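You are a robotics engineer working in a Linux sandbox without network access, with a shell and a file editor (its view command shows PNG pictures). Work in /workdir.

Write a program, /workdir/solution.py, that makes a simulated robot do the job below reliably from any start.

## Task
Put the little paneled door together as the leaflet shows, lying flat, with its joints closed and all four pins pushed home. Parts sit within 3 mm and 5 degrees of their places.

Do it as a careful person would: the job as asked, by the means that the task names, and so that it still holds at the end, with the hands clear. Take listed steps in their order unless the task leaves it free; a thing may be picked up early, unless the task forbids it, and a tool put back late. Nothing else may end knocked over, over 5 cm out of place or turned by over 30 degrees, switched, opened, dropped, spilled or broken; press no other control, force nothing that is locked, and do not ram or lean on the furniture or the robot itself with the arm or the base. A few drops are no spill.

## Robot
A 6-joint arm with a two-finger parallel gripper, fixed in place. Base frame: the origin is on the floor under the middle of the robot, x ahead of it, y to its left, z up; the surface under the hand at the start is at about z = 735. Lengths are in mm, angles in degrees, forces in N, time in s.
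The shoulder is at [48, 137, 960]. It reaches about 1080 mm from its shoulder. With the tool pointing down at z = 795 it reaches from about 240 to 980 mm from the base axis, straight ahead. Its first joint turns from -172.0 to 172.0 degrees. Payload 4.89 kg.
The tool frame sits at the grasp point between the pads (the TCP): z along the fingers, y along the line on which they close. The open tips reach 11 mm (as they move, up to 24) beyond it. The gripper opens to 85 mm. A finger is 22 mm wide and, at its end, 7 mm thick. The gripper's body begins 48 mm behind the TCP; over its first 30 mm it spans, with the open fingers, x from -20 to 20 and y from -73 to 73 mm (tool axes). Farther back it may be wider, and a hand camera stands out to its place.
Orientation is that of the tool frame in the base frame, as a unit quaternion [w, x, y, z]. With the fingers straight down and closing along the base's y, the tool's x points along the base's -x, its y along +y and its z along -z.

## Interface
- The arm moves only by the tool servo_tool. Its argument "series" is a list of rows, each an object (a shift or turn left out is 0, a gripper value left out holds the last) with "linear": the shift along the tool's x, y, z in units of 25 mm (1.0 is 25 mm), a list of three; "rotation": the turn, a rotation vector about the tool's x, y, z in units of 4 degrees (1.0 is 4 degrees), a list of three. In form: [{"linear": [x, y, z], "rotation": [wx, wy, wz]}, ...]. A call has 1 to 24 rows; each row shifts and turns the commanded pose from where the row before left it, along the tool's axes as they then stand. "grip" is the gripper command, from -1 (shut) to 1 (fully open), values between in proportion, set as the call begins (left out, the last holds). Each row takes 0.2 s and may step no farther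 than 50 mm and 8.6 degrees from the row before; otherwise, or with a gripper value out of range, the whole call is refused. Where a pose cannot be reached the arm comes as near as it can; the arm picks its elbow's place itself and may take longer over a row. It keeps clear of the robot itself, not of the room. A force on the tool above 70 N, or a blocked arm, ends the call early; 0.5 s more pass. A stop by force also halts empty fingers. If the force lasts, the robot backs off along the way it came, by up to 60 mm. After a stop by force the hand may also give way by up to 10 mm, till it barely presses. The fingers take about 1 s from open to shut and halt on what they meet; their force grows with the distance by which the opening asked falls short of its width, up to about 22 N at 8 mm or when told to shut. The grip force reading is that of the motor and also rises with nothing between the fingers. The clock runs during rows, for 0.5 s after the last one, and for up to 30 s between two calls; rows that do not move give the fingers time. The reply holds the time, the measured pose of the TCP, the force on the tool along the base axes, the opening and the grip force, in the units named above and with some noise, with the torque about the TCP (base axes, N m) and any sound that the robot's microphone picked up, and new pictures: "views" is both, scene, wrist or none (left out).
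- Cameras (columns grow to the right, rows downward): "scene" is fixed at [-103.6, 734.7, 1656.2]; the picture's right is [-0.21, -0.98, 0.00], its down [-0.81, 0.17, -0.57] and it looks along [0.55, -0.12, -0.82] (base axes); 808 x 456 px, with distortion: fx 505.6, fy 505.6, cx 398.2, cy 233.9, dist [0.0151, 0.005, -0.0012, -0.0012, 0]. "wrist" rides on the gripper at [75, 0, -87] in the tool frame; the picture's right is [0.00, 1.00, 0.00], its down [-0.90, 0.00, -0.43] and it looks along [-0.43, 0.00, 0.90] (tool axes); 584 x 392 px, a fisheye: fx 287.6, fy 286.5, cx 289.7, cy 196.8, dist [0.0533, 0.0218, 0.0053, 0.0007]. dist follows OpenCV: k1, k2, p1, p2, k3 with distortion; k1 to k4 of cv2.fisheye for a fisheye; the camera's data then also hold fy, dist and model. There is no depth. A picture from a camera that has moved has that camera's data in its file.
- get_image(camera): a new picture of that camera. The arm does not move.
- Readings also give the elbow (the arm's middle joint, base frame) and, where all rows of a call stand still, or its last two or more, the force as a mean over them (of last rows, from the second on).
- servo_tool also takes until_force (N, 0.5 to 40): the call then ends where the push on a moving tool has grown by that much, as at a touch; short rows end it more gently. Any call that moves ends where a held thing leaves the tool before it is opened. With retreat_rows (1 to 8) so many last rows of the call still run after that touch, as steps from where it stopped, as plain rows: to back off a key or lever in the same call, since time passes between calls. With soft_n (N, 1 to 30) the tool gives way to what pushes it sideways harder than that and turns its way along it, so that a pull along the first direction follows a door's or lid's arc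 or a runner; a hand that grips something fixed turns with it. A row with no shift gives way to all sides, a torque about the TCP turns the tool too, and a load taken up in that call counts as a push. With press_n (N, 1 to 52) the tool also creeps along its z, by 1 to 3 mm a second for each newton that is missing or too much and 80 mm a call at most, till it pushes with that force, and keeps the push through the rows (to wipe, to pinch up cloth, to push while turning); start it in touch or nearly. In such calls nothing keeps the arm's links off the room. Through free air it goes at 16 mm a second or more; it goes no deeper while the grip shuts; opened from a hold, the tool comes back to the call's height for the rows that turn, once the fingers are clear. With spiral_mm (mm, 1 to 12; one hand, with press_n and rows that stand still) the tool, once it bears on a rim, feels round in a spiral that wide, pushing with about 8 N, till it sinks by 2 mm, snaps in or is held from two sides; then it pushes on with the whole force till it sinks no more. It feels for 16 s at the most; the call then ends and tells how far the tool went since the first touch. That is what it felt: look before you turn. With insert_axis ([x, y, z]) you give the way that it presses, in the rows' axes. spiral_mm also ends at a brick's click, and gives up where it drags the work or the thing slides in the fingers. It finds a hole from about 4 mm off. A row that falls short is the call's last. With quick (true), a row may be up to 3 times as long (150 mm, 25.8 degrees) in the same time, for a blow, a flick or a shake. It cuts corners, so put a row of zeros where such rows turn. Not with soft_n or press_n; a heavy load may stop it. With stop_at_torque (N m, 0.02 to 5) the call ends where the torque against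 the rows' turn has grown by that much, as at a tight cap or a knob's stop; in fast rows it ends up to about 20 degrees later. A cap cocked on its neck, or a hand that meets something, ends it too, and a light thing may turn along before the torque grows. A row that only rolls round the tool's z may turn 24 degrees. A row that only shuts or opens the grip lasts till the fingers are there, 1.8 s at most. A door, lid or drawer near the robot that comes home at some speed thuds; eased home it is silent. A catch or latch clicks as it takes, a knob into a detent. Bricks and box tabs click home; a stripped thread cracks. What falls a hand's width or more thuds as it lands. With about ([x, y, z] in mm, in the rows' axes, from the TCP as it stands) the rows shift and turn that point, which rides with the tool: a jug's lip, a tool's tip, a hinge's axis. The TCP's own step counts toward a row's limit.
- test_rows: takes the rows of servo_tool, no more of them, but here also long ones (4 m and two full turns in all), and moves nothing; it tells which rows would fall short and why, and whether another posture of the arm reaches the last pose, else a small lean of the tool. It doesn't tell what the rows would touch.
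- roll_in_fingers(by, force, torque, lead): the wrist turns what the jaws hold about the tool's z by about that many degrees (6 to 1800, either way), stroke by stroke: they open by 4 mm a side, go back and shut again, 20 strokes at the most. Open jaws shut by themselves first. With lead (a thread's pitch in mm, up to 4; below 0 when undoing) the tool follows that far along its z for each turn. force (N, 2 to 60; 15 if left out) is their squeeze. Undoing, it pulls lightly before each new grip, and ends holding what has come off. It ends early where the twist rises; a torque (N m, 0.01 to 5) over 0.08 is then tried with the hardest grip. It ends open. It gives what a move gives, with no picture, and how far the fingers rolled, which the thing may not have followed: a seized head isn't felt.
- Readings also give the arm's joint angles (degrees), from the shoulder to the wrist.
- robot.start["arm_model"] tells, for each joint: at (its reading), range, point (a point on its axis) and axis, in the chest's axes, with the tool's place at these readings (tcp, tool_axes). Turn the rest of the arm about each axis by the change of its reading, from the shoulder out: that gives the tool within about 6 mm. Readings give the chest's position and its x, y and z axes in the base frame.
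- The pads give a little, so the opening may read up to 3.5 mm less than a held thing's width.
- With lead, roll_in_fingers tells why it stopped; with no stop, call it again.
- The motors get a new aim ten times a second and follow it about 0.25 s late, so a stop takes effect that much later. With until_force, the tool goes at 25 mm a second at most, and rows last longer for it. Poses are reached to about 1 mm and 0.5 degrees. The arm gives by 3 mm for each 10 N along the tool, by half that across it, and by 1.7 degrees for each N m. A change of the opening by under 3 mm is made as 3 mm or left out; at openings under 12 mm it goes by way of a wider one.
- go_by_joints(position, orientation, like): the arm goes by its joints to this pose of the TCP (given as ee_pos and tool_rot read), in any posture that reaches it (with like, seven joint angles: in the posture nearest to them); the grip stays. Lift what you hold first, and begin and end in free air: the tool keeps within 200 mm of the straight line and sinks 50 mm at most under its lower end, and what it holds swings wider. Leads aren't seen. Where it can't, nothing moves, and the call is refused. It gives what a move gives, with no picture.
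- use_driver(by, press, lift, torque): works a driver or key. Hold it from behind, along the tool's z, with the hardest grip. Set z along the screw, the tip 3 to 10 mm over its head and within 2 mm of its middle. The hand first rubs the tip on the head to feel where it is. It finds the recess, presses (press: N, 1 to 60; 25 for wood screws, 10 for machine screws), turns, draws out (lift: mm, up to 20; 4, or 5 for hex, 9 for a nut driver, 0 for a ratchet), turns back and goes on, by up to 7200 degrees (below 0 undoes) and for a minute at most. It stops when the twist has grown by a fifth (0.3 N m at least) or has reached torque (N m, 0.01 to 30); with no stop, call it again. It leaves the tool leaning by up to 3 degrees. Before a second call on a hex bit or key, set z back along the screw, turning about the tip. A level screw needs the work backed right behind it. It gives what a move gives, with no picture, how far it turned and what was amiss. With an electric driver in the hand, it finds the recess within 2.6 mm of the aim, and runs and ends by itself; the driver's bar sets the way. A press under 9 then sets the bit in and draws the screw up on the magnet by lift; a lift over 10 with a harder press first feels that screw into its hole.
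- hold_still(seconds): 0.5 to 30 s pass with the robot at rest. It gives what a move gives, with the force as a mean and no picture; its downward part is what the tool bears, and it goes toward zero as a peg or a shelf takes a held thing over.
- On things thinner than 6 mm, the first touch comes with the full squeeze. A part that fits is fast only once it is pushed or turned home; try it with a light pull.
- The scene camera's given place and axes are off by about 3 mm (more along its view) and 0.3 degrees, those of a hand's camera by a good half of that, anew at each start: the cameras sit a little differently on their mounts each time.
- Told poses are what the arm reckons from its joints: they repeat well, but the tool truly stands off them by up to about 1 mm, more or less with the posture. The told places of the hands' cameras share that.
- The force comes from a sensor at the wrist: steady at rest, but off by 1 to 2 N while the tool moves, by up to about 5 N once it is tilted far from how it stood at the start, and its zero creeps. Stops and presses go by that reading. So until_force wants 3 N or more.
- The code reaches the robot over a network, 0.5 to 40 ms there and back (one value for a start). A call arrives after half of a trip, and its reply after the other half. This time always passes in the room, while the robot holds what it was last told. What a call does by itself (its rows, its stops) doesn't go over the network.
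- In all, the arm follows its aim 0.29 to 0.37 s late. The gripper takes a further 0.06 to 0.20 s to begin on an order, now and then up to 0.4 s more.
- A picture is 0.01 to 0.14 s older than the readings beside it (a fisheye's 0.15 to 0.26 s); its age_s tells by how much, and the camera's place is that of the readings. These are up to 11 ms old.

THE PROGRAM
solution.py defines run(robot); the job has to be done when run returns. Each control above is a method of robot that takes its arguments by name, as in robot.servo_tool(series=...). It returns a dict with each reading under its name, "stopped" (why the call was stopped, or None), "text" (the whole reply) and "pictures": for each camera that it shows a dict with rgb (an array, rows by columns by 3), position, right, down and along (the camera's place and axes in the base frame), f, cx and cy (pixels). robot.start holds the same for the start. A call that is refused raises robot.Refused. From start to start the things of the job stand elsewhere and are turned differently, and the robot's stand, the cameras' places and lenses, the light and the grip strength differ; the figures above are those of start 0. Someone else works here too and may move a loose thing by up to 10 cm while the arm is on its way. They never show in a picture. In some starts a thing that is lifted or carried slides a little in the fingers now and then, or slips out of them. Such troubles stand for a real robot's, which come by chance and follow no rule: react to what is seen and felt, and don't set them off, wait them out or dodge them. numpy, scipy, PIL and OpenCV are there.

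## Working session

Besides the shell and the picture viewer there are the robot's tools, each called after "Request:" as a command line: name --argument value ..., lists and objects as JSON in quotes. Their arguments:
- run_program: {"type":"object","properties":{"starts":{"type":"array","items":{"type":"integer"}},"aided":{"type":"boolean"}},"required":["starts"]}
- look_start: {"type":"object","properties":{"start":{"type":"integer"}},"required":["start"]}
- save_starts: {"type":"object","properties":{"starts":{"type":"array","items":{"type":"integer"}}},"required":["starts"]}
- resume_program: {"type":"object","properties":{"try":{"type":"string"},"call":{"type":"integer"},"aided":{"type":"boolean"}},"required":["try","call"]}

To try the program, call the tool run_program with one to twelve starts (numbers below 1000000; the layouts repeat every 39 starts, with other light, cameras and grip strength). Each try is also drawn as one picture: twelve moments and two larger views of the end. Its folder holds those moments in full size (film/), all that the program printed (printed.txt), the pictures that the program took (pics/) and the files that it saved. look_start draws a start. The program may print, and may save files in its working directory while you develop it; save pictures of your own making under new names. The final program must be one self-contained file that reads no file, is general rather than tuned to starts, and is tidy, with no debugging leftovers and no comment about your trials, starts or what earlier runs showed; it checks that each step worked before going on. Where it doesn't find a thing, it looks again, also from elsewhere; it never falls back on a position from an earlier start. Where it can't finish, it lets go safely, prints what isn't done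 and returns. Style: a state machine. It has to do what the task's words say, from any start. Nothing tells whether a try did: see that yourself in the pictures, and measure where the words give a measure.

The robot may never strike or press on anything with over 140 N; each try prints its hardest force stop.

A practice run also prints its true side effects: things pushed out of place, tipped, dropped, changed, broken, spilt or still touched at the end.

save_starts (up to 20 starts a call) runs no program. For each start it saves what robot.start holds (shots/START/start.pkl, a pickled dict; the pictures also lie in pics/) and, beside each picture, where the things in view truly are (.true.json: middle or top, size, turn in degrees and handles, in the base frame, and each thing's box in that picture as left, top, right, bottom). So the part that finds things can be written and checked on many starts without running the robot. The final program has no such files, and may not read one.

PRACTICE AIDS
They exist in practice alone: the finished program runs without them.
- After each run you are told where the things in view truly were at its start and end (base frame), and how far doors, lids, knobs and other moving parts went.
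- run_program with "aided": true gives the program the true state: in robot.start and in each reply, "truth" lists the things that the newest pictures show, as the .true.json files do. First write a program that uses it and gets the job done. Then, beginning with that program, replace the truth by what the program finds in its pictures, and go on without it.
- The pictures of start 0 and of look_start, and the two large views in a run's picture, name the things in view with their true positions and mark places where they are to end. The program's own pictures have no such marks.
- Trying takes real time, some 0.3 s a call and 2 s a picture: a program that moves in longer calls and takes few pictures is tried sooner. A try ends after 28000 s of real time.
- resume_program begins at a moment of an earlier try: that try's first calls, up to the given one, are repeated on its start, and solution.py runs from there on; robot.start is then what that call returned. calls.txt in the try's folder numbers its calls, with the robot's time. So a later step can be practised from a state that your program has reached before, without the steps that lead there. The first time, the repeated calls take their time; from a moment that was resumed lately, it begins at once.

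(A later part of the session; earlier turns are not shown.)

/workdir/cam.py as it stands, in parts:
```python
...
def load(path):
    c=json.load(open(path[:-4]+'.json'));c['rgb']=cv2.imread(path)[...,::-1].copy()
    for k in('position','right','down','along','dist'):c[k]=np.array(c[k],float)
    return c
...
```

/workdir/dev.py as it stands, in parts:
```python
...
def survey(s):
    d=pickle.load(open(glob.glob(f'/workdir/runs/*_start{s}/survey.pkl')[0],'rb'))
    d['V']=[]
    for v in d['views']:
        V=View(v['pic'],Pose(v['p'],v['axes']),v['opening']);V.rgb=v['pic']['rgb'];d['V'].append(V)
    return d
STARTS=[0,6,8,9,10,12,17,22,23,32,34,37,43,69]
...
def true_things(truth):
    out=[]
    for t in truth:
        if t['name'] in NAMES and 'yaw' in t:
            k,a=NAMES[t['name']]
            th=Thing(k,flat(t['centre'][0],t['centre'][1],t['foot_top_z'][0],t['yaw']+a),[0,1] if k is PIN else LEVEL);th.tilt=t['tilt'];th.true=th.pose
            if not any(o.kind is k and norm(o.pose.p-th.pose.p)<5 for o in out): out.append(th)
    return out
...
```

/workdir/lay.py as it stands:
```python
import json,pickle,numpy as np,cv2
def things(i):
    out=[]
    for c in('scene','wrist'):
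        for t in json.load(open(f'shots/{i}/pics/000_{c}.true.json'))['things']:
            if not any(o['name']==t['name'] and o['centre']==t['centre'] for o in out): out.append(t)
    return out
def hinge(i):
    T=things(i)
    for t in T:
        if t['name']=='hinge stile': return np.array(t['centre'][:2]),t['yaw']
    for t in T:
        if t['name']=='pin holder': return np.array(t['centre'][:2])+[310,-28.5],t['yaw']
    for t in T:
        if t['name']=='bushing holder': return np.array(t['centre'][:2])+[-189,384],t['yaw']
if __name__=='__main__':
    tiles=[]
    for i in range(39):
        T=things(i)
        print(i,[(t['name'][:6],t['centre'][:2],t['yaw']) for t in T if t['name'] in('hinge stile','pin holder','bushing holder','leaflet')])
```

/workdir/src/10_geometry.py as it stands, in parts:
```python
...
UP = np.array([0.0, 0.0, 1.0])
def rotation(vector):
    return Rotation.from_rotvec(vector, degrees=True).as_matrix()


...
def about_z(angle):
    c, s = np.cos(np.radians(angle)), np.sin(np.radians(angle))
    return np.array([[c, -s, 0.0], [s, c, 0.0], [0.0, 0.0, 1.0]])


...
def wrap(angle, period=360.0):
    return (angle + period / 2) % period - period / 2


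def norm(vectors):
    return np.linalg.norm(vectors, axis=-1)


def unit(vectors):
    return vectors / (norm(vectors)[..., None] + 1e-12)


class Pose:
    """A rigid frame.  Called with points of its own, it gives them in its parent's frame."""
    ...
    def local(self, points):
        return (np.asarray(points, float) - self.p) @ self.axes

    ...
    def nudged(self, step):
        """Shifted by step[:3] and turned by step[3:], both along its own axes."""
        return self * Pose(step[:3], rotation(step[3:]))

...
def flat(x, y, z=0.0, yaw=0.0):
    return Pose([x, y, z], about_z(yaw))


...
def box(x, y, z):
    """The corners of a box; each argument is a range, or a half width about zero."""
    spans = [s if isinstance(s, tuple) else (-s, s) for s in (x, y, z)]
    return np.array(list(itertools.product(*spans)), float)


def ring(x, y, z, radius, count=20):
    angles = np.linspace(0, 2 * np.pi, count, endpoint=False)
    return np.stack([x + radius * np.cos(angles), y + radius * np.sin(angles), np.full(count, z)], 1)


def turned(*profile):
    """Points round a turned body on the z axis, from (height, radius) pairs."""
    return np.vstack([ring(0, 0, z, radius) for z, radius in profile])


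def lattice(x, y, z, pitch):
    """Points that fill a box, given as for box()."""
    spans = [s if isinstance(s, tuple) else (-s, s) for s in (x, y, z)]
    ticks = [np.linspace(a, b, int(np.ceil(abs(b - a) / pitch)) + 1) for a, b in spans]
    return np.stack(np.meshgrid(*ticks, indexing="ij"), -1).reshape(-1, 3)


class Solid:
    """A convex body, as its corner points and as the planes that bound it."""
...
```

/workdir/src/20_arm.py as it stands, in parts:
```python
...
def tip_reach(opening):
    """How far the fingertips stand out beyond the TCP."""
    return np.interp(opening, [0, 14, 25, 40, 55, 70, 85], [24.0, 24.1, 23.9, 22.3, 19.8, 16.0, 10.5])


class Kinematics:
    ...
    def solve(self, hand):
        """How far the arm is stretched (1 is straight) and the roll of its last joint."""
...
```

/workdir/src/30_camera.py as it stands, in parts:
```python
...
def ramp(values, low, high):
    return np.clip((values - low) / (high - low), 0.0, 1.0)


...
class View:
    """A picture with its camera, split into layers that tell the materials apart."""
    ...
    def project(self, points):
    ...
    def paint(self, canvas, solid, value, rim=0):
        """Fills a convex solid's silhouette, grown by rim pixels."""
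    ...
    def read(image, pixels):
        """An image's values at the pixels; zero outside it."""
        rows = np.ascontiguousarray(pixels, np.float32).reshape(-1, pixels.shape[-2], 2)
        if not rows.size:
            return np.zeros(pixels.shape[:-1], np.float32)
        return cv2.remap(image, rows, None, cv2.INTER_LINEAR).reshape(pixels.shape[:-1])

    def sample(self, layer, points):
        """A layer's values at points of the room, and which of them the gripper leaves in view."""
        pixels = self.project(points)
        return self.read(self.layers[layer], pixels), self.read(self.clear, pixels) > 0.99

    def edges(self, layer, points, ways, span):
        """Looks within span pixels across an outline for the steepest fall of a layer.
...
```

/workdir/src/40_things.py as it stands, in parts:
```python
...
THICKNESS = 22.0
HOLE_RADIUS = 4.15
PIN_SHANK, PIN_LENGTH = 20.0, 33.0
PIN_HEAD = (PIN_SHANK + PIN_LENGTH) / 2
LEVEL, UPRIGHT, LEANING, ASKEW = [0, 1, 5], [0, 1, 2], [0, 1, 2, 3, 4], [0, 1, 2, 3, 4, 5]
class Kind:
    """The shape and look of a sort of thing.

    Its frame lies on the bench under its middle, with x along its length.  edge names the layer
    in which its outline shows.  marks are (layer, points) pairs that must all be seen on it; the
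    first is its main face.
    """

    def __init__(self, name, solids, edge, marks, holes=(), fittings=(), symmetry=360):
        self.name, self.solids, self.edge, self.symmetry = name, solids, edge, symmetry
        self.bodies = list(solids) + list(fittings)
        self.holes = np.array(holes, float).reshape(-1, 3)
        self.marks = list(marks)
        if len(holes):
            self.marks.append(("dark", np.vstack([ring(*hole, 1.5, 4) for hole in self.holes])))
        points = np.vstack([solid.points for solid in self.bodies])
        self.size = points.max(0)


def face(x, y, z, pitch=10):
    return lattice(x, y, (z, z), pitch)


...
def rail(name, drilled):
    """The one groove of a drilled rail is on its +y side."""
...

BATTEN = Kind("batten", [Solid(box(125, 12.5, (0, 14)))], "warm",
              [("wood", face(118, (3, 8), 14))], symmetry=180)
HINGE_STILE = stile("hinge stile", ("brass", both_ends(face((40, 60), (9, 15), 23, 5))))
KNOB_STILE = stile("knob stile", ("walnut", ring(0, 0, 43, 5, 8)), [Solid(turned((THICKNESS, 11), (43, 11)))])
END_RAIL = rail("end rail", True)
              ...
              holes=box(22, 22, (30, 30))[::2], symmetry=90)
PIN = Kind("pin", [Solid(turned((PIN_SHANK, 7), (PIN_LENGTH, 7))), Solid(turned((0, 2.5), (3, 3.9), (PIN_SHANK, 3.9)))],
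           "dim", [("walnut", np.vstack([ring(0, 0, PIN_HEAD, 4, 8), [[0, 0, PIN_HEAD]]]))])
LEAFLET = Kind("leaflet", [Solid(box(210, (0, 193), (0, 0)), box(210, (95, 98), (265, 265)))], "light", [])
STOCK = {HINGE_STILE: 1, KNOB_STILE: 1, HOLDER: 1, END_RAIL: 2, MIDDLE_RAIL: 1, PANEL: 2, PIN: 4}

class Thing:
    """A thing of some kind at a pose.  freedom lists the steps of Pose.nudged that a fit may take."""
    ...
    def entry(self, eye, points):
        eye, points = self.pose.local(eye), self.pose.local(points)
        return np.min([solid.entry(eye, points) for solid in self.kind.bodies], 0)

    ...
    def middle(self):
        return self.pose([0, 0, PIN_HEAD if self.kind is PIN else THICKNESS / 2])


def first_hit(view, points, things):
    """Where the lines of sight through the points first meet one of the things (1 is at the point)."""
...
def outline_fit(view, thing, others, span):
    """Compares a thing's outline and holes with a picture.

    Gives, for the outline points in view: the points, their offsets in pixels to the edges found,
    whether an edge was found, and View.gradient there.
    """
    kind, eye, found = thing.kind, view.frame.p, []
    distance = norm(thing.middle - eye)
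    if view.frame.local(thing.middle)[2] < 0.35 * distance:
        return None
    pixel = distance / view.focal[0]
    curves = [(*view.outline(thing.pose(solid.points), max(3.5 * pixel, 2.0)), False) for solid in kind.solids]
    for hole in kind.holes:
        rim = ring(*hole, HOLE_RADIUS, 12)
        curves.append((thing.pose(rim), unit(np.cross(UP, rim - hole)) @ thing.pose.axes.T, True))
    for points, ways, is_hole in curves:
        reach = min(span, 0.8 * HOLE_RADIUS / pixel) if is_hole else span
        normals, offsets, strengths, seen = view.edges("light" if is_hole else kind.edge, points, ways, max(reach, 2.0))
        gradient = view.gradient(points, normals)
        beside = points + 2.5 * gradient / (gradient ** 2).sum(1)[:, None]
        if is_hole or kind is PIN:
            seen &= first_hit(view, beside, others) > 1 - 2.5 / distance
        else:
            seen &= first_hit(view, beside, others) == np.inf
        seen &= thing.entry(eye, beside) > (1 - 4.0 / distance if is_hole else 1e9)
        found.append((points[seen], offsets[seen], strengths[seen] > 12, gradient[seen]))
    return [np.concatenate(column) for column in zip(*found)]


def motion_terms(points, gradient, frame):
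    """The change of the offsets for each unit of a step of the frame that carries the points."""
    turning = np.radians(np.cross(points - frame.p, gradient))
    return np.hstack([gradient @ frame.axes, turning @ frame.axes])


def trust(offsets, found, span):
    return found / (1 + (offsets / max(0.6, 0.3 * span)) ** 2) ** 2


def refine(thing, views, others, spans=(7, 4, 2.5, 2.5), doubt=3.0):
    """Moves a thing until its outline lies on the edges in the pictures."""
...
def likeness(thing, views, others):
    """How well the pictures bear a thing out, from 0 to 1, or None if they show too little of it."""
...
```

View /workdir/v/a.png

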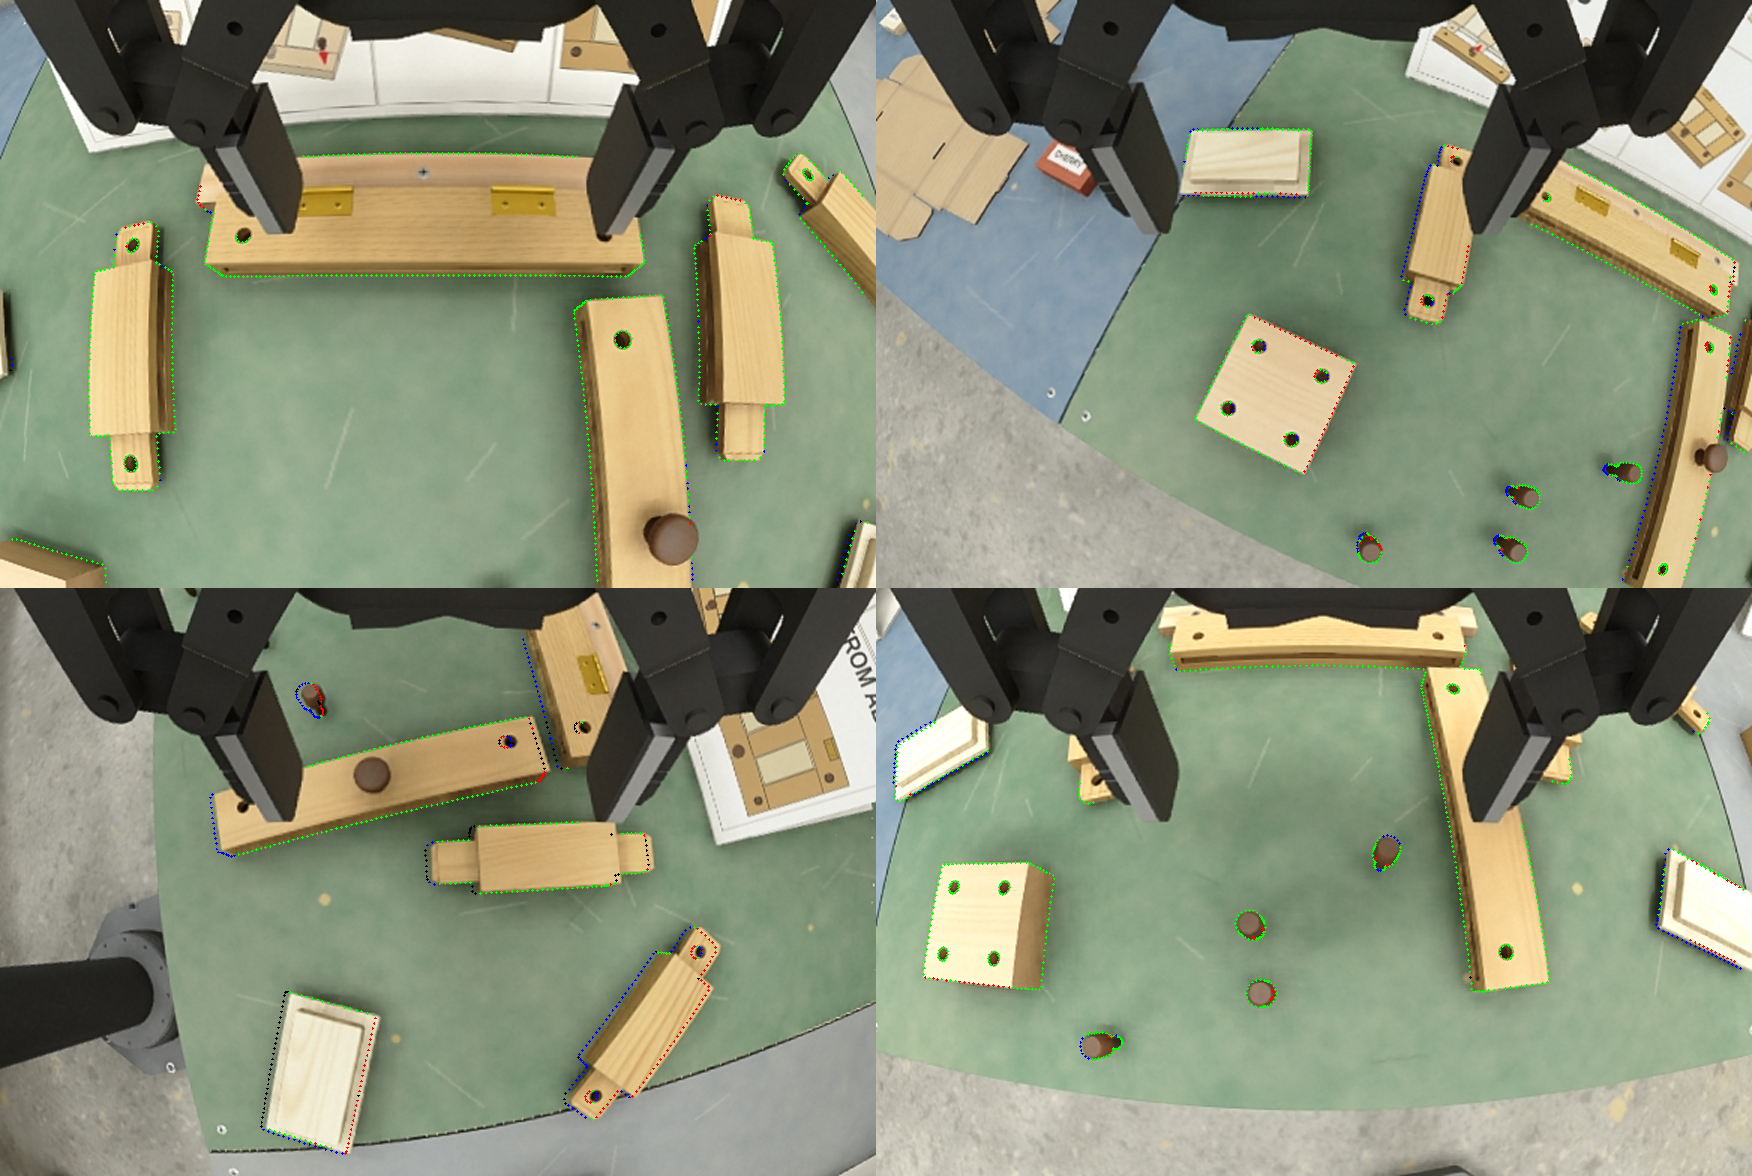

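```bash
cd /workdir && cat >> src/40_things.py <<'E'


def calibrate(things, views, spans=(6, 4, 2.5, 2.5)):
    """Fits the things and the wrist camera's place on its mount together; gives the mount's step.

    Each picture may also be off by a little of its own, as the arm is in each posture.
    """
    sizes = np.cumsum([0, 6] + [3] * len(views) + [len(thing.freedom) for thing in things])
    blocks = [np.arange(a, b) for a, b in zip(sizes, sizes[1:])]
    cameras = sizes[len(views) + 1]
    doubts = np.r_[2.0, 2.0, 2.0, 0.2, 0.2, 0.2, np.full(3 * len(views), 0.3), np.full(sizes[-1] - cameras, 5.0)]
    state = np.zeros(sizes[-1])
    for span in spans:
        normal, pull = np.diag(doubts ** -2), -state / doubts ** 2
        for view, own in zip(views, blocks[1:]):
            view.frame = view.told.nudged(state[:6])
            view.frame.p += state[own]
            for thing, block in zip(things, blocks[1 + len(views):]):
                fit = outline_fit(view, thing, [other for other in things if other is not thing], span)
                if fit:
                    points, offsets, found, gradient = fit
                    terms = np.hstack([-motion_terms(points, gradient, view.frame), -gradient,
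                                       motion_terms(points, gradient, thing.pose)[:, thing.freedom]])
                    weighted = terms.T * trust(offsets, found, span) * (1.0 if thing.kind.edge == "warm" else 0.1)
                    index = np.r_[blocks[0], own, block]
                    normal[np.ix_(index, index)] += weighted @ terms
                    pull[index] += weighted @ offsets
        change = np.linalg.solve(normal, pull)
        state[:cameras] += change[:cameras]
        for thing, block in zip(things, blocks[1 + len(views):]):
            step = np.zeros(6)
            step[thing.freedom] = change[block]
            thing.pose = thing.pose.nudged(step)
    for view in views:
        view.frame = view.told.nudged(state[:6])
    calibrate.state = state
    return state[:6]
E
cat > t11.py <<'E'
exec(open('dev.py').read())
def fingers(V):
    # offsets (mm, tool y) of the pads' inner edges
    out=[]
    V.layers['neg']=-V.layers['light']
    for side in(1,-1):
        h,tip=V.opening/2,tip_reach(V.opening)
        P=V.tool(np.array([[x,side*h,tip] for x in np.linspace(-8,8,9)]));w=np.tile(V.tool.axes[:,0]*side,(9,1))
        n,o,s,_=V.edges('neg',P,w,7);g=V.gradient(P,n)@V.tool.axes[:,1]
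        if (g*side).mean()>0: n,o,s,_=V.edges('neg',P,-w,7);g=V.gradient(P,n)@V.tool.axes[:,1]
        out.append(np.median(o/g))
    return out
res={}
for s in STARTS:
    d=survey(s);T=[t for t in true_things(d['truth']) if not t.tilt];V=d['V']
    for v,w in zip(V,d['views']): v.opening=w['opening']
    h=[t for t in T if t.kind is HINGE_STILE][0];b=Thing(BATTEN,h.pose*flat(0,32.5));b.true=b.pose;T.append(b)
    f0=np.median([fingers(v) for v in V],0)
    m=calibrate(T,V,(7,5,3,2.5,2.5))
    f=np.median([fingers(v) for v in V],0)
    E=np.array([t.pose.p-t.true.p for t in T[:-1]])[:,:2]
    print(s,m,'fingers',round(f0.mean(),2),round(f.mean(),2),'err',E.mean(0),E.std(0),'view',calibrate.state[6:27].reshape(7,3).std(0),'batten',h.pose.local(b.pose.p)[:2],round(b.pose.yaw-h.pose.yaw,2))
    for t in T:
        for v in V:
            r=outline_fit(v,t,[o for o in T if o is not t],2.5)
            if r: 
                g=r[3]@t.pose.axes
                res.setdefault(t.kind.name,[]).append(np.c_[t.pose.local(r[0]),r[1],r[2],g,np.full(len(g),s)])
pickle.dump({k:np.vstack(v) for k,v in res.items()},open('v/res.pkl','wb'))
E
time python3 t11.py
```

```text
0 [ 1.56  1.25  0.47 -0.04  0.05 -0.12] fingers -0.7 0.98 err [0.17 1.05] [0.21 0.34] view [0.15 0.17 0.1 ] batten [-0.12 32.38] -0.04
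6 [ 1.03  0.18 -0.33  0.07  0.17 -0.05] fingers -0.26 1.17 err [0.87 1.33] [0.37 0.33] view [0.09 0.22 0.22] batten [-3.94 33.15] -0.04
8 [ 1.64  1.37  1.4  -0.14 -0.01 -0.18] fingers -0.26 1.42 err [-1.69  0.32] [0.32 0.22] view [0.13 0.16 0.11] batten [ 2.71 32.79] -0.0
9 [-0.35  0.74 -3.07  0.    0.18 -0.06] fingers -0.7 -0.57 err [ 1.29 -0.04] [0.36 0.48] view [0.08 0.1  0.11] batten [-3.83 32.9 ] -0.15
10 [ 0.46  1.14  3.36 -0.05  0.06  0.  ] fingers -1.0 -0.39 err [ 0.81 -0.38] [0.4  0.55] view [0.08 0.1  0.1 ] batten [-3.89 33.11] -0.08
12 [ 0.75  0.29 -3.25 -0.15  0.14 -0.18] fingers -1.39 -0.25 err [-1.14 -0.92] [0.26 0.4 ] view [0.2 0.2 0.1] batten [-3.65 32.58] -0.1
17 [ 2.41  1.45 -1.81 -0.03  0.05  0.02] fingers -2.37 0.1 err [0.71 0.33] [0.43 0.38] view [0.15 0.21 0.18] batten [-3.67 32.91] -0.05
22 [ 0.32 -1.09 -5.35 -0.11  0.1   0.15] fingers 0.64 1.13 err [-1.1 -0.1] [0.18 0.41] view [0.09 0.23 0.14] batten [-3.52 33.06] -0.14
23 [-0.66  0.92 -1.04 -0.13  0.14 -0.  ] fingers 0.24 -0.05 err [1.3  0.33] [0.29 0.47] view [0.13 0.24 0.13] batten [-5.02 32.48] -0.05
32 [ 1.57  1.24  0.94  0.12  0.23 -0.28] fingers -2.3 -0.19 err [-0.72 -0.16] [0.23 0.26] view [0.06 0.12 0.13] batten [-3.9  32.85] -0.13
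34 [-0.32 -0.54  1.74  0.16 -0.    0.14] fingers 1.28 0.88 err [-1.31  0.62] [0.39 0.32] view [0.11 0.18 0.1 ] batten [ 4.04 33.03] 0.0
37 [ 1.53 -0.09 -1.51 -0.01  0.01  0.23] fingers -2.08 -0.8 err [-0.19 -1.12] [0.28 0.29] view [0.09 0.19 0.1 ] batten [-4.04 33.03] -0.08
43 [ 0.74  0.79 -0.79 -0.1  -0.05 -0.09] fingers 0.35 1.0 err [0.55 1.35] [0.33 0.37] view [0.12 0.12 0.22] batten [-3.62 32.94] -0.08
69 [-0.05  1.86  0.22  0.05 -0.18  0.12] fingers 0.2 -0.32 err [ 0.81 -0.18] [0.43 0.33] view [0.09 0.19 0.13] batten [ 3.67 33.03] -0.03
real	0m20.787s
user	0m19.921s
sys	0m0.272s
```

```bash
cd /workdir && sed -i 's/Solid(box(125, 12.5, (0, 14)))/Solid(box(129, 13, (0, 14)))/' src/40_things.py && sed -i 's/flat(0,32.5)/flat(0,33)/' t11.py && python3 t11.py | cut -c1-20,125- | head -5 && cat > t12.py <<'E'
import pickle,numpy as np
np.set_printoptions(linewidth=200,suppress=True,precision=2)
R=pickle.load(open('v/res.pkl','rb'))
for k,A in R.items():
    P,o,ok,g=A[:,:3],A[:,3],A[:,4]>0,A[:,5:8]
    mm=o/np.linalg.norm(g,axis=1)
    if k=='pin':
        key=np.c_[np.round(np.hypot(P[:,0],P[:,1])),np.round(P[:,2]/5)*5,0*o]
    else:
        ax=np.abs(g[:,0])>np.abs(g[:,1]);c=np.where(ax,P[:,0],P[:,1]);out=np.sign(c)==np.sign(np.where(ax,g[:,0],g[:,1]))
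        key=np.c_[np.where(ax,0,1)+10*out,np.round(np.abs(c)),np.round(P[:,2])]
    u,inv,n=np.unique(key,axis=0,return_inverse=True,return_counts=True)
    print(k,'  '.join(f"{u[i].astype(int).tolist()}:{np.median(mm[(inv==i)&ok]):.2f}±{np.std(o[(inv==i)&ok]):.2f}({ok[inv==i].mean():.2f})" for i in np.argsort(-n)[:12] if n[i]>60))
E
python3 t12.py
```

```text
0 [ 1.56  1.24  0.46.9 ] -0.06
6 [ 1.04  0.14 -0.372.71] -0.06
8 [ 1.64  1.3   1.36 32.34] -0.05
9 [-0.37  0.7  -3.11 32.43] -0.15
10 [ 0.45  1.06  3.3 32.69] -0.07
knob stile [11, 20, 0]:-0.07±0.32(1.00)  [11, 20, 22]:0.10±0.31(1.00)  [10, 110, 22]:0.08±0.27(1.00)  [1, 9, 22]:0.31±0.29(1.00)  [10, 86, 22]:0.19±0.30(1.00)  [0, 94, 22]:0.34±0.27(1.00)  [11, 1, 22]:0.26±0.30(1.00)  [10, 110, 0]:-0.07±0.25(1.00)
end rail [11, 20, 22]:0.08±0.28(1.00)  [11, 20, 0]:-0.11±0.27(1.00)  [11, 13, 14]:-0.07±0.35(1.00)  [1, 4, 14]:0.24±0.46(1.00)  [11, 13, 7]:-0.18±0.40(1.00)  [10, 74, 12]:0.42±0.37(1.00)  [10, 56, 14]:0.30±0.43(1.00)  [0, 64, 14]:0.19±0.40(1.00)  [11, 13, 8]:-0.05±0.32(1.00)  [10, 45, 22]:0.10±0.30(0.98)  [10, 45, 0]:-0.16±0.36(0.97)  [10, 74, 9]:0.26±0.43(1.00)
middle rail [11, 20, 22]:0.03±0.37(1.00)  [11, 20, 0]:-0.04±0.26(1.00)  [11, 13, 14]:-0.10±0.39(1.00)  [11, 13, 7]:-0.09±0.35(1.00)  [10, 74, 12]:0.40±0.28(1.00)  [10, 45, 22]:0.06±0.33(0.98)  [11, 13, 8]:0.03±0.37(1.00)  [10, 45, 0]:-0.14±0.38(0.98)  [10, 74, 9]:0.27±0.25(1.00)  [10, 74, 10]:0.27±0.52(1.00)  [10, 74, 11]:-0.02±0.24(1.00)
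panel [11, 30, 14]:-0.30±0.33(1.00)  [11, 30, 8]:-0.53±0.54(0.99)  [10, 50, 14]:-0.42±0.45(1.00)  [10, 50, 8]:-0.55±0.63(0.99)  [11, 23, 22]:0.29±1.17(1.00)  [11, 23, 0]:0.32±1.24(0.99)  [10, 43, 22]:0.09±1.04(1.00)  [10, 43, 0]:0.12±1.02(0.99)
pin [7, 35, 0]:-0.96±0.57(1.00)  [7, 20, 0]:-0.10±0.43(1.00)  [4, 5, 0]:-0.37±0.65(1.00)  [2, 0, 0]:-0.39±0.31(1.00)  [7, 30, 0]:0.01±0.22(1.00)  [4, 10, 0]:0.50±0.87(0.99)  [7, 25, 0]:-0.03±0.22(1.00)  [4, 15, 0]:1.87±0.72(0.99)  [3, 0, 0]:-0.39±0.26(1.00)  [4, 20, 0]:2.88±0.28(0.97)
hinge stile [11, 20, 0]:-0.03±0.22(1.00)  [10, 110, 22]:0.03±0.29(1.00)  [1, 9, 22]:0.07±0.21(1.00)  [10, 86, 22]:0.23±0.30(1.00)  [0, 94, 22]:0.31±0.31(1.00)  [11, 1, 22]:0.72±0.28(1.00)  [10, 110, 0]:-0.19±0.25(1.00)
pin holder [10, 38, 30]:0.40±0.38(0.97)  [11, 38, 30]:0.28±0.45(0.92)  [11, 38, 0]:0.12±0.24(0.97)  [11, 18, 30]:0.02±0.28(1.00)  [10, 18, 30]:0.03±0.28(1.00)  [0, 26, 30]:0.07±0.29(1.00)  [1, 26, 30]:0.10±0.29(1.00)  [10, 38, 0]:0.01±0.21(1.00)  [11, 38, 2]:-0.19±0.28(0.99)  [11, 38, 17]:0.02±0.26(0.98)
batten [11, 13, 14]:-0.09±0.24(0.99)  [10, 129, 14]:-0.29±0.54(0.99)  [11, 13, 0]:-1.29±0.36(1.00)  [10, 129, 0]:0.54±0.27(1.00)
```

```bash
cd /workdir && python3 - <<'E'
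s=open('src/40_things.py').read()
s=s.replace("HOLE_RADIUS = 4.15","HOLE_RADIUS = 4.0")
s=s.replace("Solid(box(129, 13, (0, 14)))","Solid(box(129, 12.7, (0, 14)))")
s=s.replace('''PIN = Kind("pin", [Solid(turned((PIN_SHANK, 7), (PIN_LENGTH, 7))), Solid(turned((0, 2.5), (3, 3.9), (PIN_SHANK, 3.9)))],
           "dim", [("walnut", np.vstack([ring(0, 0, PIN_HEAD, 4, 8), [[0, 0, PIN_HEAD]]]))])
LEAFLET = Kind("leaflet", [Solid(box(210, (0, 193), (0, 0)), box(210, (95, 98), (265, 265)))], "light", [])
''','''PIN = Kind("pin", [Solid(turned((PIN_SHANK, 7), (PIN_LENGTH - 1.3, 7), (PIN_LENGTH, 5.7))),
                   Solid(turned((0, 2.3), (3, 3.7), (PIN_SHANK, 3.7)))],
           "dim", [("walnut", np.vstack([ring(0, 0, PIN_HEAD, 4.5, 8), turned((PIN_HEAD, 0))[:1]]))])
LEAFLET = Kind("leaflet", [Solid(box(210, (0, 193), (0, 0)), box(210, (95, 98), (265, 265)))], "light",
               [("pale", lattice(190, (1.5, 1.5), (4.5, 4.5), 15))])
''')
s=s.replace('''        beside = points + 2.5 * gradient / (gradient ** 2).sum(1)[:, None]
        if is_hole or kind is PIN:
            seen &= first_hit(view, beside, others) > 1 - 2.5 / distance
        else:
            seen &= first_hit(view, beside, others) == np.inf
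        seen &= thing.entry(eye, beside) > (1 - 4.0 / distance if is_hole else 1e9)
''','''        for gap in (1.5,) if is_hole else (1.5, 4.0):
            beside = points + gap * gradient / (gradient ** 2).sum(1)[:, None]
            in_front = 1 - 4.0 / distance
            seen &= first_hit(view, beside, others) > (in_front if is_hole or kind is PIN else 1e9)
            seen &= thing.entry(eye, beside) > (in_front if is_hole else 1e9)
''')
s=s.replace('''    in which its outline shows.  marks are (layer, points) pairs that must all be seen on it; the
    first is its main face.
    """

    def __init__(self, name, solids, edge, marks, holes=(), fittings=(), symmetry=360):
        self.name, self.solids, self.edge, self.symmetry = name, solids, edge, symmetry
''','''    in which its outline shows.  marks are (layer, points) pairs that must all be seen on it; the
    first is its main face.  It is the same again when turned by symmetry.
    """

    def __init__(self, name, solids, edge, marks, holes=(), fittings=(), symmetry=360):
        self.name, self.solids, self.edge, self.symmetry = name, solids, edge, symmetry
''')
s=s.replace("STOCK = {HINGE_STILE: 1, KNOB_STILE: 1,","STOCK = {HINGE_STILE: 1, BATTEN: 1, KNOB_STILE: 1,")
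s+='''

def groove_evidence(rail, views, others):
    """Above zero if an end rail shows the dark band of a groove on its +y side and none on the other."""
    evidence = 0.0
    for view, side in itertools.product(views, (1, -1)):
        bands = [rail.pose(lattice(32, (20 * side,) * 2, (z, z), 4)) for z in (3.5, 11, 18.5)]
        height = norm(view.project(bands[2]) - view.project(bands[0])).mean()
        facing = rail.pose.local(view.frame.p) * [1, side, 1] - [0, 20, 0]
        (low, seen), (middle, _), (high, _) = (view.sample("light", band) for band in bands)
        seen &= first_hit(view, bands[0], others) > 0.99
        if facing[1] > 0 and seen.sum() > 5:
            across = height * facing[1] / norm(facing[:2])
            darkening = 1 - middle[seen].mean() / np.sqrt(low[seen].mean() * high[seen].mean())
            evidence += side * ramp(across, 3.5, 9) * np.clip((darkening - 0.16) / 0.12, -1, 1)
    return evidence


def pad_offset(view, opening):
    """Where a picture shows the middle between the open pads, along the tool's y."""
    view.layers["black"] = -view.layers["light"]
    clear, view.clear = view.clear, np.ones_like(view.clear)
    offsets = []
    for side in (1, -1):
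        points = view.tool(lattice(8, (side * opening / 2,) * 2, (tip_reach(opening),) * 2, 2))
        ways = np.tile(-side * view.tool.axes[:, 0], (len(points), 1))
        normals, found, _, _ = view.edges("black", points, ways, 8)
        offsets.append(np.median(found / (view.gradient(points, normals) @ view.tool.axes[:, 1])))
    view.clear = clear
    return np.mean(offsets)
'''
open('src/40_things.py','w').write(s)
E
cat > src/50_bench.py <<'E'


# ----------------------------------------------------------------------------------------------
# What is known of the bench
# ----------------------------------------------------------------------------------------------

BENCH_HEIGHT = 735.0
BATTEN_PLACE = flat(0, 32.7)
LIKELY = 0.5


class Chart:
    """A grid on the bench, onto which the layers of several pictures are laid."""

    def __init__(self, frame, x, y, pitch):
        self.frame, self.pitch = frame, pitch
        self.corner = np.array([x[0], y[0]], float)
        ticks = [np.arange(low, high, pitch) for low, high in (x, y)]
        self.points = frame(np.stack(np.meshgrid(*ticks, [0.0], indexing="ij"), -1)[:, :, 0])

    def cells(self, points):
        """Points as (column, row) of the grid, the way View.read takes them."""
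        return ((self.frame.local(points)[..., :2] - self.corner) / self.pitch)[..., ::-1]

    def layers(self, views, names, height, hiding=()):
        """The layers at that height; steep and near sights count most, those of hiding things not at all."""
        points = self.points + height * UP
        sums, weights = np.zeros((len(names), *points.shape[:2])), 1e-3
        for view in views:
            clear = view.clear.copy()
            for thing in hiding:
                for solid in thing.kind.bodies:
                    view.paint(clear, thing.pose(solid.points), 0.0, rim=2)
            pixels, sight = view.project(points), view.frame.p - points
            weight = view.read(clear, pixels) * (sight[..., 2] / norm(sight)) ** 2 * 300 / norm(sight)
            sums += [weight * view.read(view.layers[name], pixels) for name in names]
            weights = weights + weight
        return dict(zip(names, (sums / weights).astype(np.float32)))

    def peaks(self, score, least, apart, count):
        """The cells of the highest scores, best first."""
        score = score.copy()
        for _ in range(count):
            row, column = np.unravel_index(np.argmax(score), score.shape)
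            if score[row, column] < least:
                return
            cv2.circle(score, (int(column), int(row)), int(apart / self.pitch), -1.0, -1)
            yield row, column

    def matches(self, kind, layers, count=6):
        """The level poses at which a kind's shape fits the layers best."""
        span = np.ceil((norm(kind.size[:2]) + 9) / self.pitch) * self.pitch
        ticks = np.arange(-span, span + 0.1, self.pitch)
        grid = np.stack(np.meshgrid(ticks, ticks, [THICKNESS / 2], indexing="ij"), -1)[:, :, 0]
        main = kind.marks[0][0]
        badges = [mark for mark in kind.marks if mark[0] in ("brass", "walnut")]
        yaws = np.arange(0, kind.symmetry if badges else min(kind.symmetry, 180), 4.0)
        best, best_yaw = np.full(self.points.shape[:2], -1.0, np.float32), 0.0
        for yaw in yaws:
            distance = Thing(kind, flat(0, 0, 0, yaw)).distance(grid)
            inside, outside = distance < -1, (distance > 3) & (distance < 9)
            score = cv2.filter2D(layers[main], -1, inside / inside.sum() - outside / outside.sum())
            for name, points in badges:
                kernel = np.zeros(inside.shape)
                cells = np.rint((points @ about_z(yaw).T + span)[:, :2] / self.pitch).astype(int)
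                np.add.at(kernel, tuple(cells.T), 0.5 / len(cells))
                score += cv2.filter2D(layers[name], -1, kernel) - 0.3
            best, best_yaw = np.maximum(best, score), np.where(score > best, yaw, best_yaw)
        return [Pose(self.points[cell], about_z(self.frame.yaw + best_yaw[cell]))
                for cell in self.peaks(best, 0.2, 16, count)]


def fitted(thing, views, others, spans=(7, 4, 2.5, 2.5)):
    """Refines a guessed thing; gives its likeness and the thing."""
    refine(thing, views, others, spans)
    return likeness(thing, views, others) or 0.0, thing


def best_of(scored):
    return max(scored, key=lambda pair: pair[0], default=(0.0, None))


def pin_pose(head, axis):
    """A pin from the middle of its head and the direction from its tip to its head."""
    turn = np.cross(UP, axis)
    return Pose(head - PIN_HEAD * axis, rotation(unit(turn) * np.degrees(np.arctan2(norm(turn), axis[2]))))


class Bench:
    """The things on the bench, kept up to date from the pictures."""

    def __init__(self):
        self.things = []
        self.mount = np.zeros(6)
        self.chart = self.leaflet = self.room = self.clutter = None

    def all(self, *kinds):
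        return [thing for thing in self.things if thing.kind in kinds]

    def one(self, kind):
        return self.all(kind)[0]

    def besides(self, *things):
        return [thing for thing in self.things if thing not in things]

    def missing(self):
        return [kind for kind, count in STOCK.items() for _ in range(count - len(self.all(kind)))]

    def adopt(self, frame):
        """Lays the chart over the work place round a door's frame."""
        self.chart = Chart(frame, (-450, 450), (-390, 230), 2.0)

    def update(self, views):
        """Fits the known things to new pictures; drops and returns those that are no longer there."""
        gone = []
        for thing in list(self.things):
            others, before = self.besides(thing), thing.pose
            if likeness(thing, views, others) is None:
                continue
            if fitted(thing, views, others)[0] < LIKELY:
                thing.pose = before
                gone.append(thing)
            elif thing.kind is END_RAIL:
                self.orient(thing, views)
        self.things = self.besides(*gone)
        return gone

    def orient(self, rail, views):
        rail.groove_evidence += groove_evidence(rail, views, self.besides(rail))
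        if rail.groove_evidence < 0:
            rail.pose, rail.groove_evidence = rail.pose * flat(0, 0, 0, 180), -rail.groove_evidence

    def search(self, views):
        """Looks for the missing things in the pictures."""
        for kind in dict.fromkeys(self.missing()):
            if kind is PIN:
                self.search_pins(views)
            elif kind is BATTEN and self.all(HINGE_STILE):
                self.admit(*fitted(Thing(BATTEN, self.one(HINGE_STILE).pose * BATTEN_PLACE), views, self.things))
            if kind is not PIN and kind in self.missing():
                self.search_flat(kind, views)

    def admit(self, score, thing):
        """Takes up a thing that is likely enough, still missing, and not inside another one."""
        if score < LIKELY or thing.kind not in self.missing():
            return False
        if any(other.distance(thing.middle) < -1 and other.kind is not KNOB_STILE or
               norm(other.middle - thing.middle) < 9 for other in self.things):
            return False
        self.things.append(thing)
        return True

    def search_flat(self, kind, views):
        names = list({name for name, _ in kind.marks})
        layers = self.chart.layers(views, names, min(kind.size[2], THICKNESS), self.things)
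        for pose in self.chart.matches(kind, layers):
            if kind not in self.missing():
                break
            score, thing = fitted(Thing(kind, pose), views, self.things)
            if self.admit(score, thing) and kind is END_RAIL:
                self.orient(thing, views)

    def search_pins(self, views):
        heights = (7.0, 17.0, 27.0, 37.0, 47.0)
        disc = cv2.getStructuringElement(cv2.MORPH_ELLIPSE, (7, 7)).astype(np.float32)
        scores = [cv2.filter2D(self.chart.layers(views, ["walnut"], height, self.all(PIN))["walnut"], -1,
                               disc / disc.sum()) - 0.002 * abs(height - PIN_HEAD) for height in heights]
        level = np.argmax(scores, 0)
        knobs = [thing.middle[:2] for thing in self.all(KNOB_STILE)]
        guesses = []
        for cell in self.chart.peaks(np.max(scores, 0), 0.45, 12, 24):
            head = self.chart.points[cell] + heights[level[cell]] * UP
            if all(norm(head[:2] - knob) > 22 for knob in knobs):
                guesses.append(self.fit_pin(head, views))
        for score, pin in sorted(guesses, key=lambda pair: -pair[0]):
            self.admit(score, pin)

    def fit_pin(self, head, views):
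        """The best account of a pin whose head is near that point: upright, leaning or lying."""
        foot = head - PIN_HEAD * UP
        upright = fitted(Thing(PIN, Pose(foot), UPRIGHT), views, self.things)
        sunk = BENCH_HEIGHT - upright[1].pose.p[2]
        if upright[0] > 0.8 and sunk < 2:
            return upright
        tilted = []
        for tilt, yaw in itertools.product((40, 82), range(0, 360, 20)):
            axis = about_z(yaw) @ [np.sin(np.radians(tilt)), 0, np.cos(np.radians(tilt))]
            pose = pin_pose(np.r_[head[:2], BENCH_HEIGHT + 2.5 + PIN_HEAD * axis[2]], axis)
            samples = [view.sample("walnut", pose(lattice(0, 0, (4, 32), 4))) for view in views]
            tilted.append((sum(values[seen].sum() for values, seen in samples), pose))
        tilted.sort(key=lambda pair: -pair[0])
        options = [fitted(Thing(PIN, pose, LEANING), views, self.things, (5, 4, 3, 2.5, 2.5)) for _, pose in tilted[:3]]
        options = [(score - 0.05, pin) for score, pin in options if pin.pose.tilt > 15]
        return best_of(options + [upright] * bool(sunk < 4))

    def find_leaflet(self, views):
        frame = self.chart.frame
        score, self.leaflet = best_of(
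            fitted(Thing(LEAFLET, frame * flat(x, 85)), views, self.things, (16, 12, 6, 3)) for x in range(-60, 61, 30))
        return score >= LIKELY

    def map_room(self, views):
        """Charts how far each spot is from the edge of the job's mat and from other people's things."""
        layers = self.chart.layers(views, ["mat"], 0.0, self.things)
        square = np.ones((5, 5), np.uint8)
        green = cv2.morphologyEx((layers["mat"] > 0.5).astype(np.uint8), cv2.MORPH_OPEN, square)
        mat = cv2.fillConvexPoly(np.zeros_like(green), cv2.convexHull(cv2.findNonZero(green)), 1)
        foreign = self.chart.layers(views, ["foreign"], 12.0, self.things + [self.leaflet])["foreign"] > 0.6
        foreign[:, :np.argmax(mat.mean(0) > 0.3) + 6] = False
        foreign = cv2.morphologyEx(foreign.astype(np.uint8), cv2.MORPH_OPEN, square)
        self.room, self.clutter = (cv2.distanceTransform(free, cv2.DIST_L2, 5) * self.chart.pitch
                                   for free in (mat * (1 - foreign), 1 - foreign))
E
cat > t13.py <<'E'
exec(open('dev.py').read())
H=json.load(open('hinge.json'))
tiles=[]
for s in [int(a) for a in sys.argv[1:]] or STARTS:
    d=survey(s);T=true_things(d['truth']);V=d['V']
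    B=Bench();B.adopt(flat(*H[str(d['lay'])],735,-50))
    t0=time.time();B.search(V);t1=time.time();m1=[k.name for k in B.missing()]
    B.mount=calibrate(B.things,V);gone=B.update(V);B.search(V);ok=B.find_leaflet(V);B.map_room(V)
    print(s,'%.1f %.1f'%(t1-t0,time.time()-t1),m1,[k.name for k in B.missing()],[g.kind.name for g in gone],'pad %.2f'%np.median([pad_offset(v,85) for v in V]),ok,
      [(np.array(t['centre'])-B.leaflet.pose([0,96.5,132]),round(t['yaw']-B.leaflet.pose.yaw,1)) for t in d['truth'] if t['name']=='leaflet' and norm(t['centre']-B.leaflet.middle)<300][:1])
    line=[]
    for t in B.things:
        c=[o for o in T if o.kind is t.kind]
        if not c: continue
        o=min(c,key=lambda o:norm(o.middle-t.middle));e=norm((o.pose.p-t.pose.p)[:2]);ey=abs(wrap(o.pose.yaw-t.pose.yaw,t.kind.symmetry))*(t.kind is not PIN)
        line.append(f"{t.kind.name[:3]} {likeness(t,V,B.besides(t)):.2f}"+(f" g{t.groove_evidence:.1f}" if t.kind is END_RAIL else f" z{t.pose.p[2]-735:.1f}" if t.kind is PIN else '')+(f" BAD {e:.1f} {ey:.0f} tilt {t.pose.tilt:.0f}/{o.tilt}" if e>3 or ey>2 or t.pose.tilt>1 else ''))
    print('    ',' | '.join(line))
    tiles.append(np.stack([B.clutter<1,np.clip(B.room/60,0,1),sum(t.distance(B.chart.points+11*UP)<0 for t in B.things+[B.leaflet])],-1).transpose(1,0,2)[::-1]*255)
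while len(tiles)%4: tiles.append(tiles[0]*0)
cv2.imwrite('v/a.png',np.clip(np.vstack([np.hstack(tiles[i:i+4]) for i in range(0,len(tiles),4)]),0,255).astype(np.uint8))
E
time python3 t13.py
```

```text
0 10.5 4.8 ['knob stile'] ['knob stile'] [] pad -0.07 True [(array([-3.1 , -3.66,  1.  ]), np.float64(-0.4))]
     hin 0.99 | pin 1.00 | end 1.00 g2.2 | end 1.00 g4.6 | mid 0.99 | pan 0.95 | pan 0.96 | pin 0.99 z0.9 | pin 1.00 z0.5 | pin 0.99 z-0.1 | pin 1.00 z0.3
6 9.8 3.4 [] [] [] pad 0.16 True [(array([-3.79, -2.84,  1.  ]), np.float64(0.2))]
     hin 1.00 | kno 1.00 | pin 0.97 | end 1.00 g2.0 | end 0.98 g1.7 | mid 0.98 | pan 0.92 | pan 0.96 | pin 0.97 z0.4 | pin 0.99 z-0.3 | pin 0.99 z-0.5 | pin 1.00 z-1.1
8 11.1 4.8 ['knob stile'] ['knob stile'] [] pad 0.80 True [(array([-53.18,  53.88,   1.  ]), np.float64(-0.1))]
     hin 0.99 | pin 1.00 | end 1.00 g2.2 | end 1.00 g4.0 | mid 1.00 | pan 0.96 | pan 0.97 | pin 1.00 z0.2 | pin 1.00 z0.2 | pin 1.00 z-0.1 | pin 0.99 z0.9
9 10.9 3.7 [] [] [] pad -0.54 True [(array([-4.63, -1.68,  1.  ]), np.float64(-0.2))]
     hin 1.00 | kno 1.00 | pin 1.00 | end 1.00 g2.8 | end 1.00 g1.3 | mid 1.00 | pan 0.94 | pan 0.97 | pin 1.00 z-0.4 | pin 1.00 z-0.1 | pin 0.99 z-0.2 | pin 0.93 z-0.0
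10 10.3 3.5 [] [] [] pad -0.16 True [(array([-2.83, -1.96,  1.  ]), np.float64(-0.4))]
     hin 1.00 | kno 1.00 | pin 0.87 | end 1.00 g2.3 | end 0.99 g3.5 | mid 0.99 | pan 0.99 | pan 0.91 | pin 1.00 z0.6 | pin 1.00 z0.2 | pin 1.00 z0.3 | pin 1.00 z0.5
12 11.3 3.5 [] [] [] pad -0.08 True [(array([-0.33, -1.63,  1.  ]), np.float64(0.2))]
     hin 1.00 | kno 1.00 | pin 1.00 | end 1.00 g2.0 | end 1.00 g2.8 | mid 1.00 | pan 0.98 | pan 0.89 | pin 1.00 z-0.5 | pin 0.97 z-0.3 | pin 1.00 z-0.0 | pin 0.74 z-0.7 BAD 130.7 0 tilt 44/0
17 11.2 5.1 ['knob stile'] ['knob stile'] [] pad -0.27 True [(array([-3.09, -2.35,  1.  ]), np.float64(-0.1))]
     hin 1.00 | pin 1.00 | end 1.00 g0.3 | end 1.00 g1.7 | mid 1.00 | pan 0.94 | pan 0.98 | pin 0.99 z-0.0 | pin 0.99 z0.4 | pin 0.99 z0.2 | pin 0.99 z0.2
22 11.1 12.0 ['hinge stile', 'batten', 'knob stile', 'pin holder', 'pin'] [] [] pad 0.79 True [(array([-1.33, -2.02,  1.  ]), np.float64(-0.2))]
     end 1.00 g1.1 | end 0.99 g0.5 | mid 0.99 | pan 0.98 | pan 0.93 | pin 1.00 z0.2 | pin 0.98 z-0.9 BAD 9.5 0 tilt 38/41 | pin 0.64 z-0.5 BAD 313.8 0 tilt 41/0 | hin 1.00 | kno 1.00 | pin 0.87 | pin 1.00 z-0.2
23 10.3 3.5 [] [] [] pad 0.01 True [(array([-4.08, -2.95,  1.  ]), np.float64(-0.0))]
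     hin 1.00 | kno 0.99 | pin 0.97 | end 1.00 g3.6 | end 1.00 g1.7 | mid 0.99 | pan 0.97 | pan 0.94 | pin 1.00 z0.1 | pin 1.00 z-0.1 | pin 0.99 z-0.1 | pin 0.61 z6.7 BAD 118.5 0 tilt 44/0
32 11.0 4.8 ['knob stile'] ['knob stile'] [] pad 0.14 True [(array([-79.48,  96.56,   1.  ]), np.float64(0.0))]
     hin 1.00 | pin 1.00 | end 1.00 g2.7 | end 1.00 g1.4 | mid 1.00 | pan 0.92 | pan 0.92 | pin 0.99 z-2.2 | pin 1.00 z0.1 | pin 1.00 z-0.2 | pin 1.00 z-0.1
34 10.3 4.6 ['knob stile'] ['knob stile'] [] pad -0.17 True [(array([-1.26, -2.58,  1.  ]), np.float64(0.2))]Traceback (most recent call last):
  File "/workdir/t13.py", line 16, in <module>
    line.append(f"{t.kind.name[:3]} {likeness(t,V,B.besides(t)):.2f}"+(f" g{t.groove_evidence:.1f}" if t.kind is END_RAIL else f" z{t.pose.p[2]-735:.1f}" if t.kind is PIN else '')+(f" BAD {e:.1f} {ey:.0f} tilt {t.pose.tilt:.0f}/{o.tilt}" if e>3 or ey>2 or t.pose.tilt>1 else ''))
                                    ^^^^^^^^^^^^^^^^^^^^^^^^^^^^^^^^
TypeError: unsupported format string passed to NoneType.__format__

real	3m1.006s
user	3m0.790s
sys	0m1.874s
```

```bash
cd /workdir && cat > t14.py <<'E'
exec(open('dev.py').read())
import lay
H=json.load(open('hinge.json'))
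L=[]
for i in range(39):
    door=flat(*H[str(i)],735,-51.4);T=lay.things(i)
    l=[t for t in T if t['name']=='leaflet' and abs(door.local(t['centre'])[0])<250]
    if l: L.append(np.r_[door.local(l[0]['centre'])[:2],wrap(l[0]['yaw']+51.4)].round().astype(int).tolist())
    P=[door.local(t['centre'])[:2].round().astype(int).tolist() for t in T if t['name']=='walnut pin']
    far=[p for p in P if p[1]>0]
    if far or len(P)<4: print(i,len(P),far)
print(L)
for s in(12,22,23):
    d=survey(s);door=flat(*H[str(d['lay'])],735,-51.4)
    print(s,[(door.local(t.middle)[:2].round().tolist(),[int(v.sample('walnut',t.middle[None])[1][0]) for v in d['V']]) for t in true_things(d['truth']) if t.kind is PIN])
E
python3 t14.py
```

```text
1 4 [[-308, 27]]
4 4 [[-208, 28]]
8 4 [[-316, 56]]
9 4 [[-137, 39]]
15 4 [[-286, 67]]
20 4 [[-323, 45]]
22 4 [[-89, 51], [-150, 46]]
32 4 [[-178, 32]]
34 4 [[-230, 152]]
36 4 [[-290, 113]]
[[55, 173, 0]]
12 [([135.0, -313.0], [1, 0, 0, 0, 1, 1, 0]), ([-239.0, -73.0], [1, 1, 1, 1, 0, 0, 0]), ([-283.0, -224.0], [1, 1, 1, 0, 1, 0, 0]), ([-359.0, -53.0], [1, 1, 1, 0, 1, 0, 0])]
22 [([-146.0, -46.0], [0, 1, 1, 1, 0, 0, 0]), ([58.0, -278.0], [1, 0, 0, 0, 1, 1, 0]), ([-89.0, 51.0], [1, 1, 0, 0, 0, 0, 1]), ([-150.0, 46.0], [0, 0, 1, 1, 0, 0, 0])]
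23 [([-37.0, -143.0], [1, 1, 1, 1, 1, 0, 1]), ([-338.0, -219.0], [1, 1, 1, 0, 0, 0, 0]), ([-186.0, -124.0], [1, 1, 1, 1, 1, 0, 0]), ([-166.0, -17.0], [0, 0, 1, 1, 0, 0, 0])]
```

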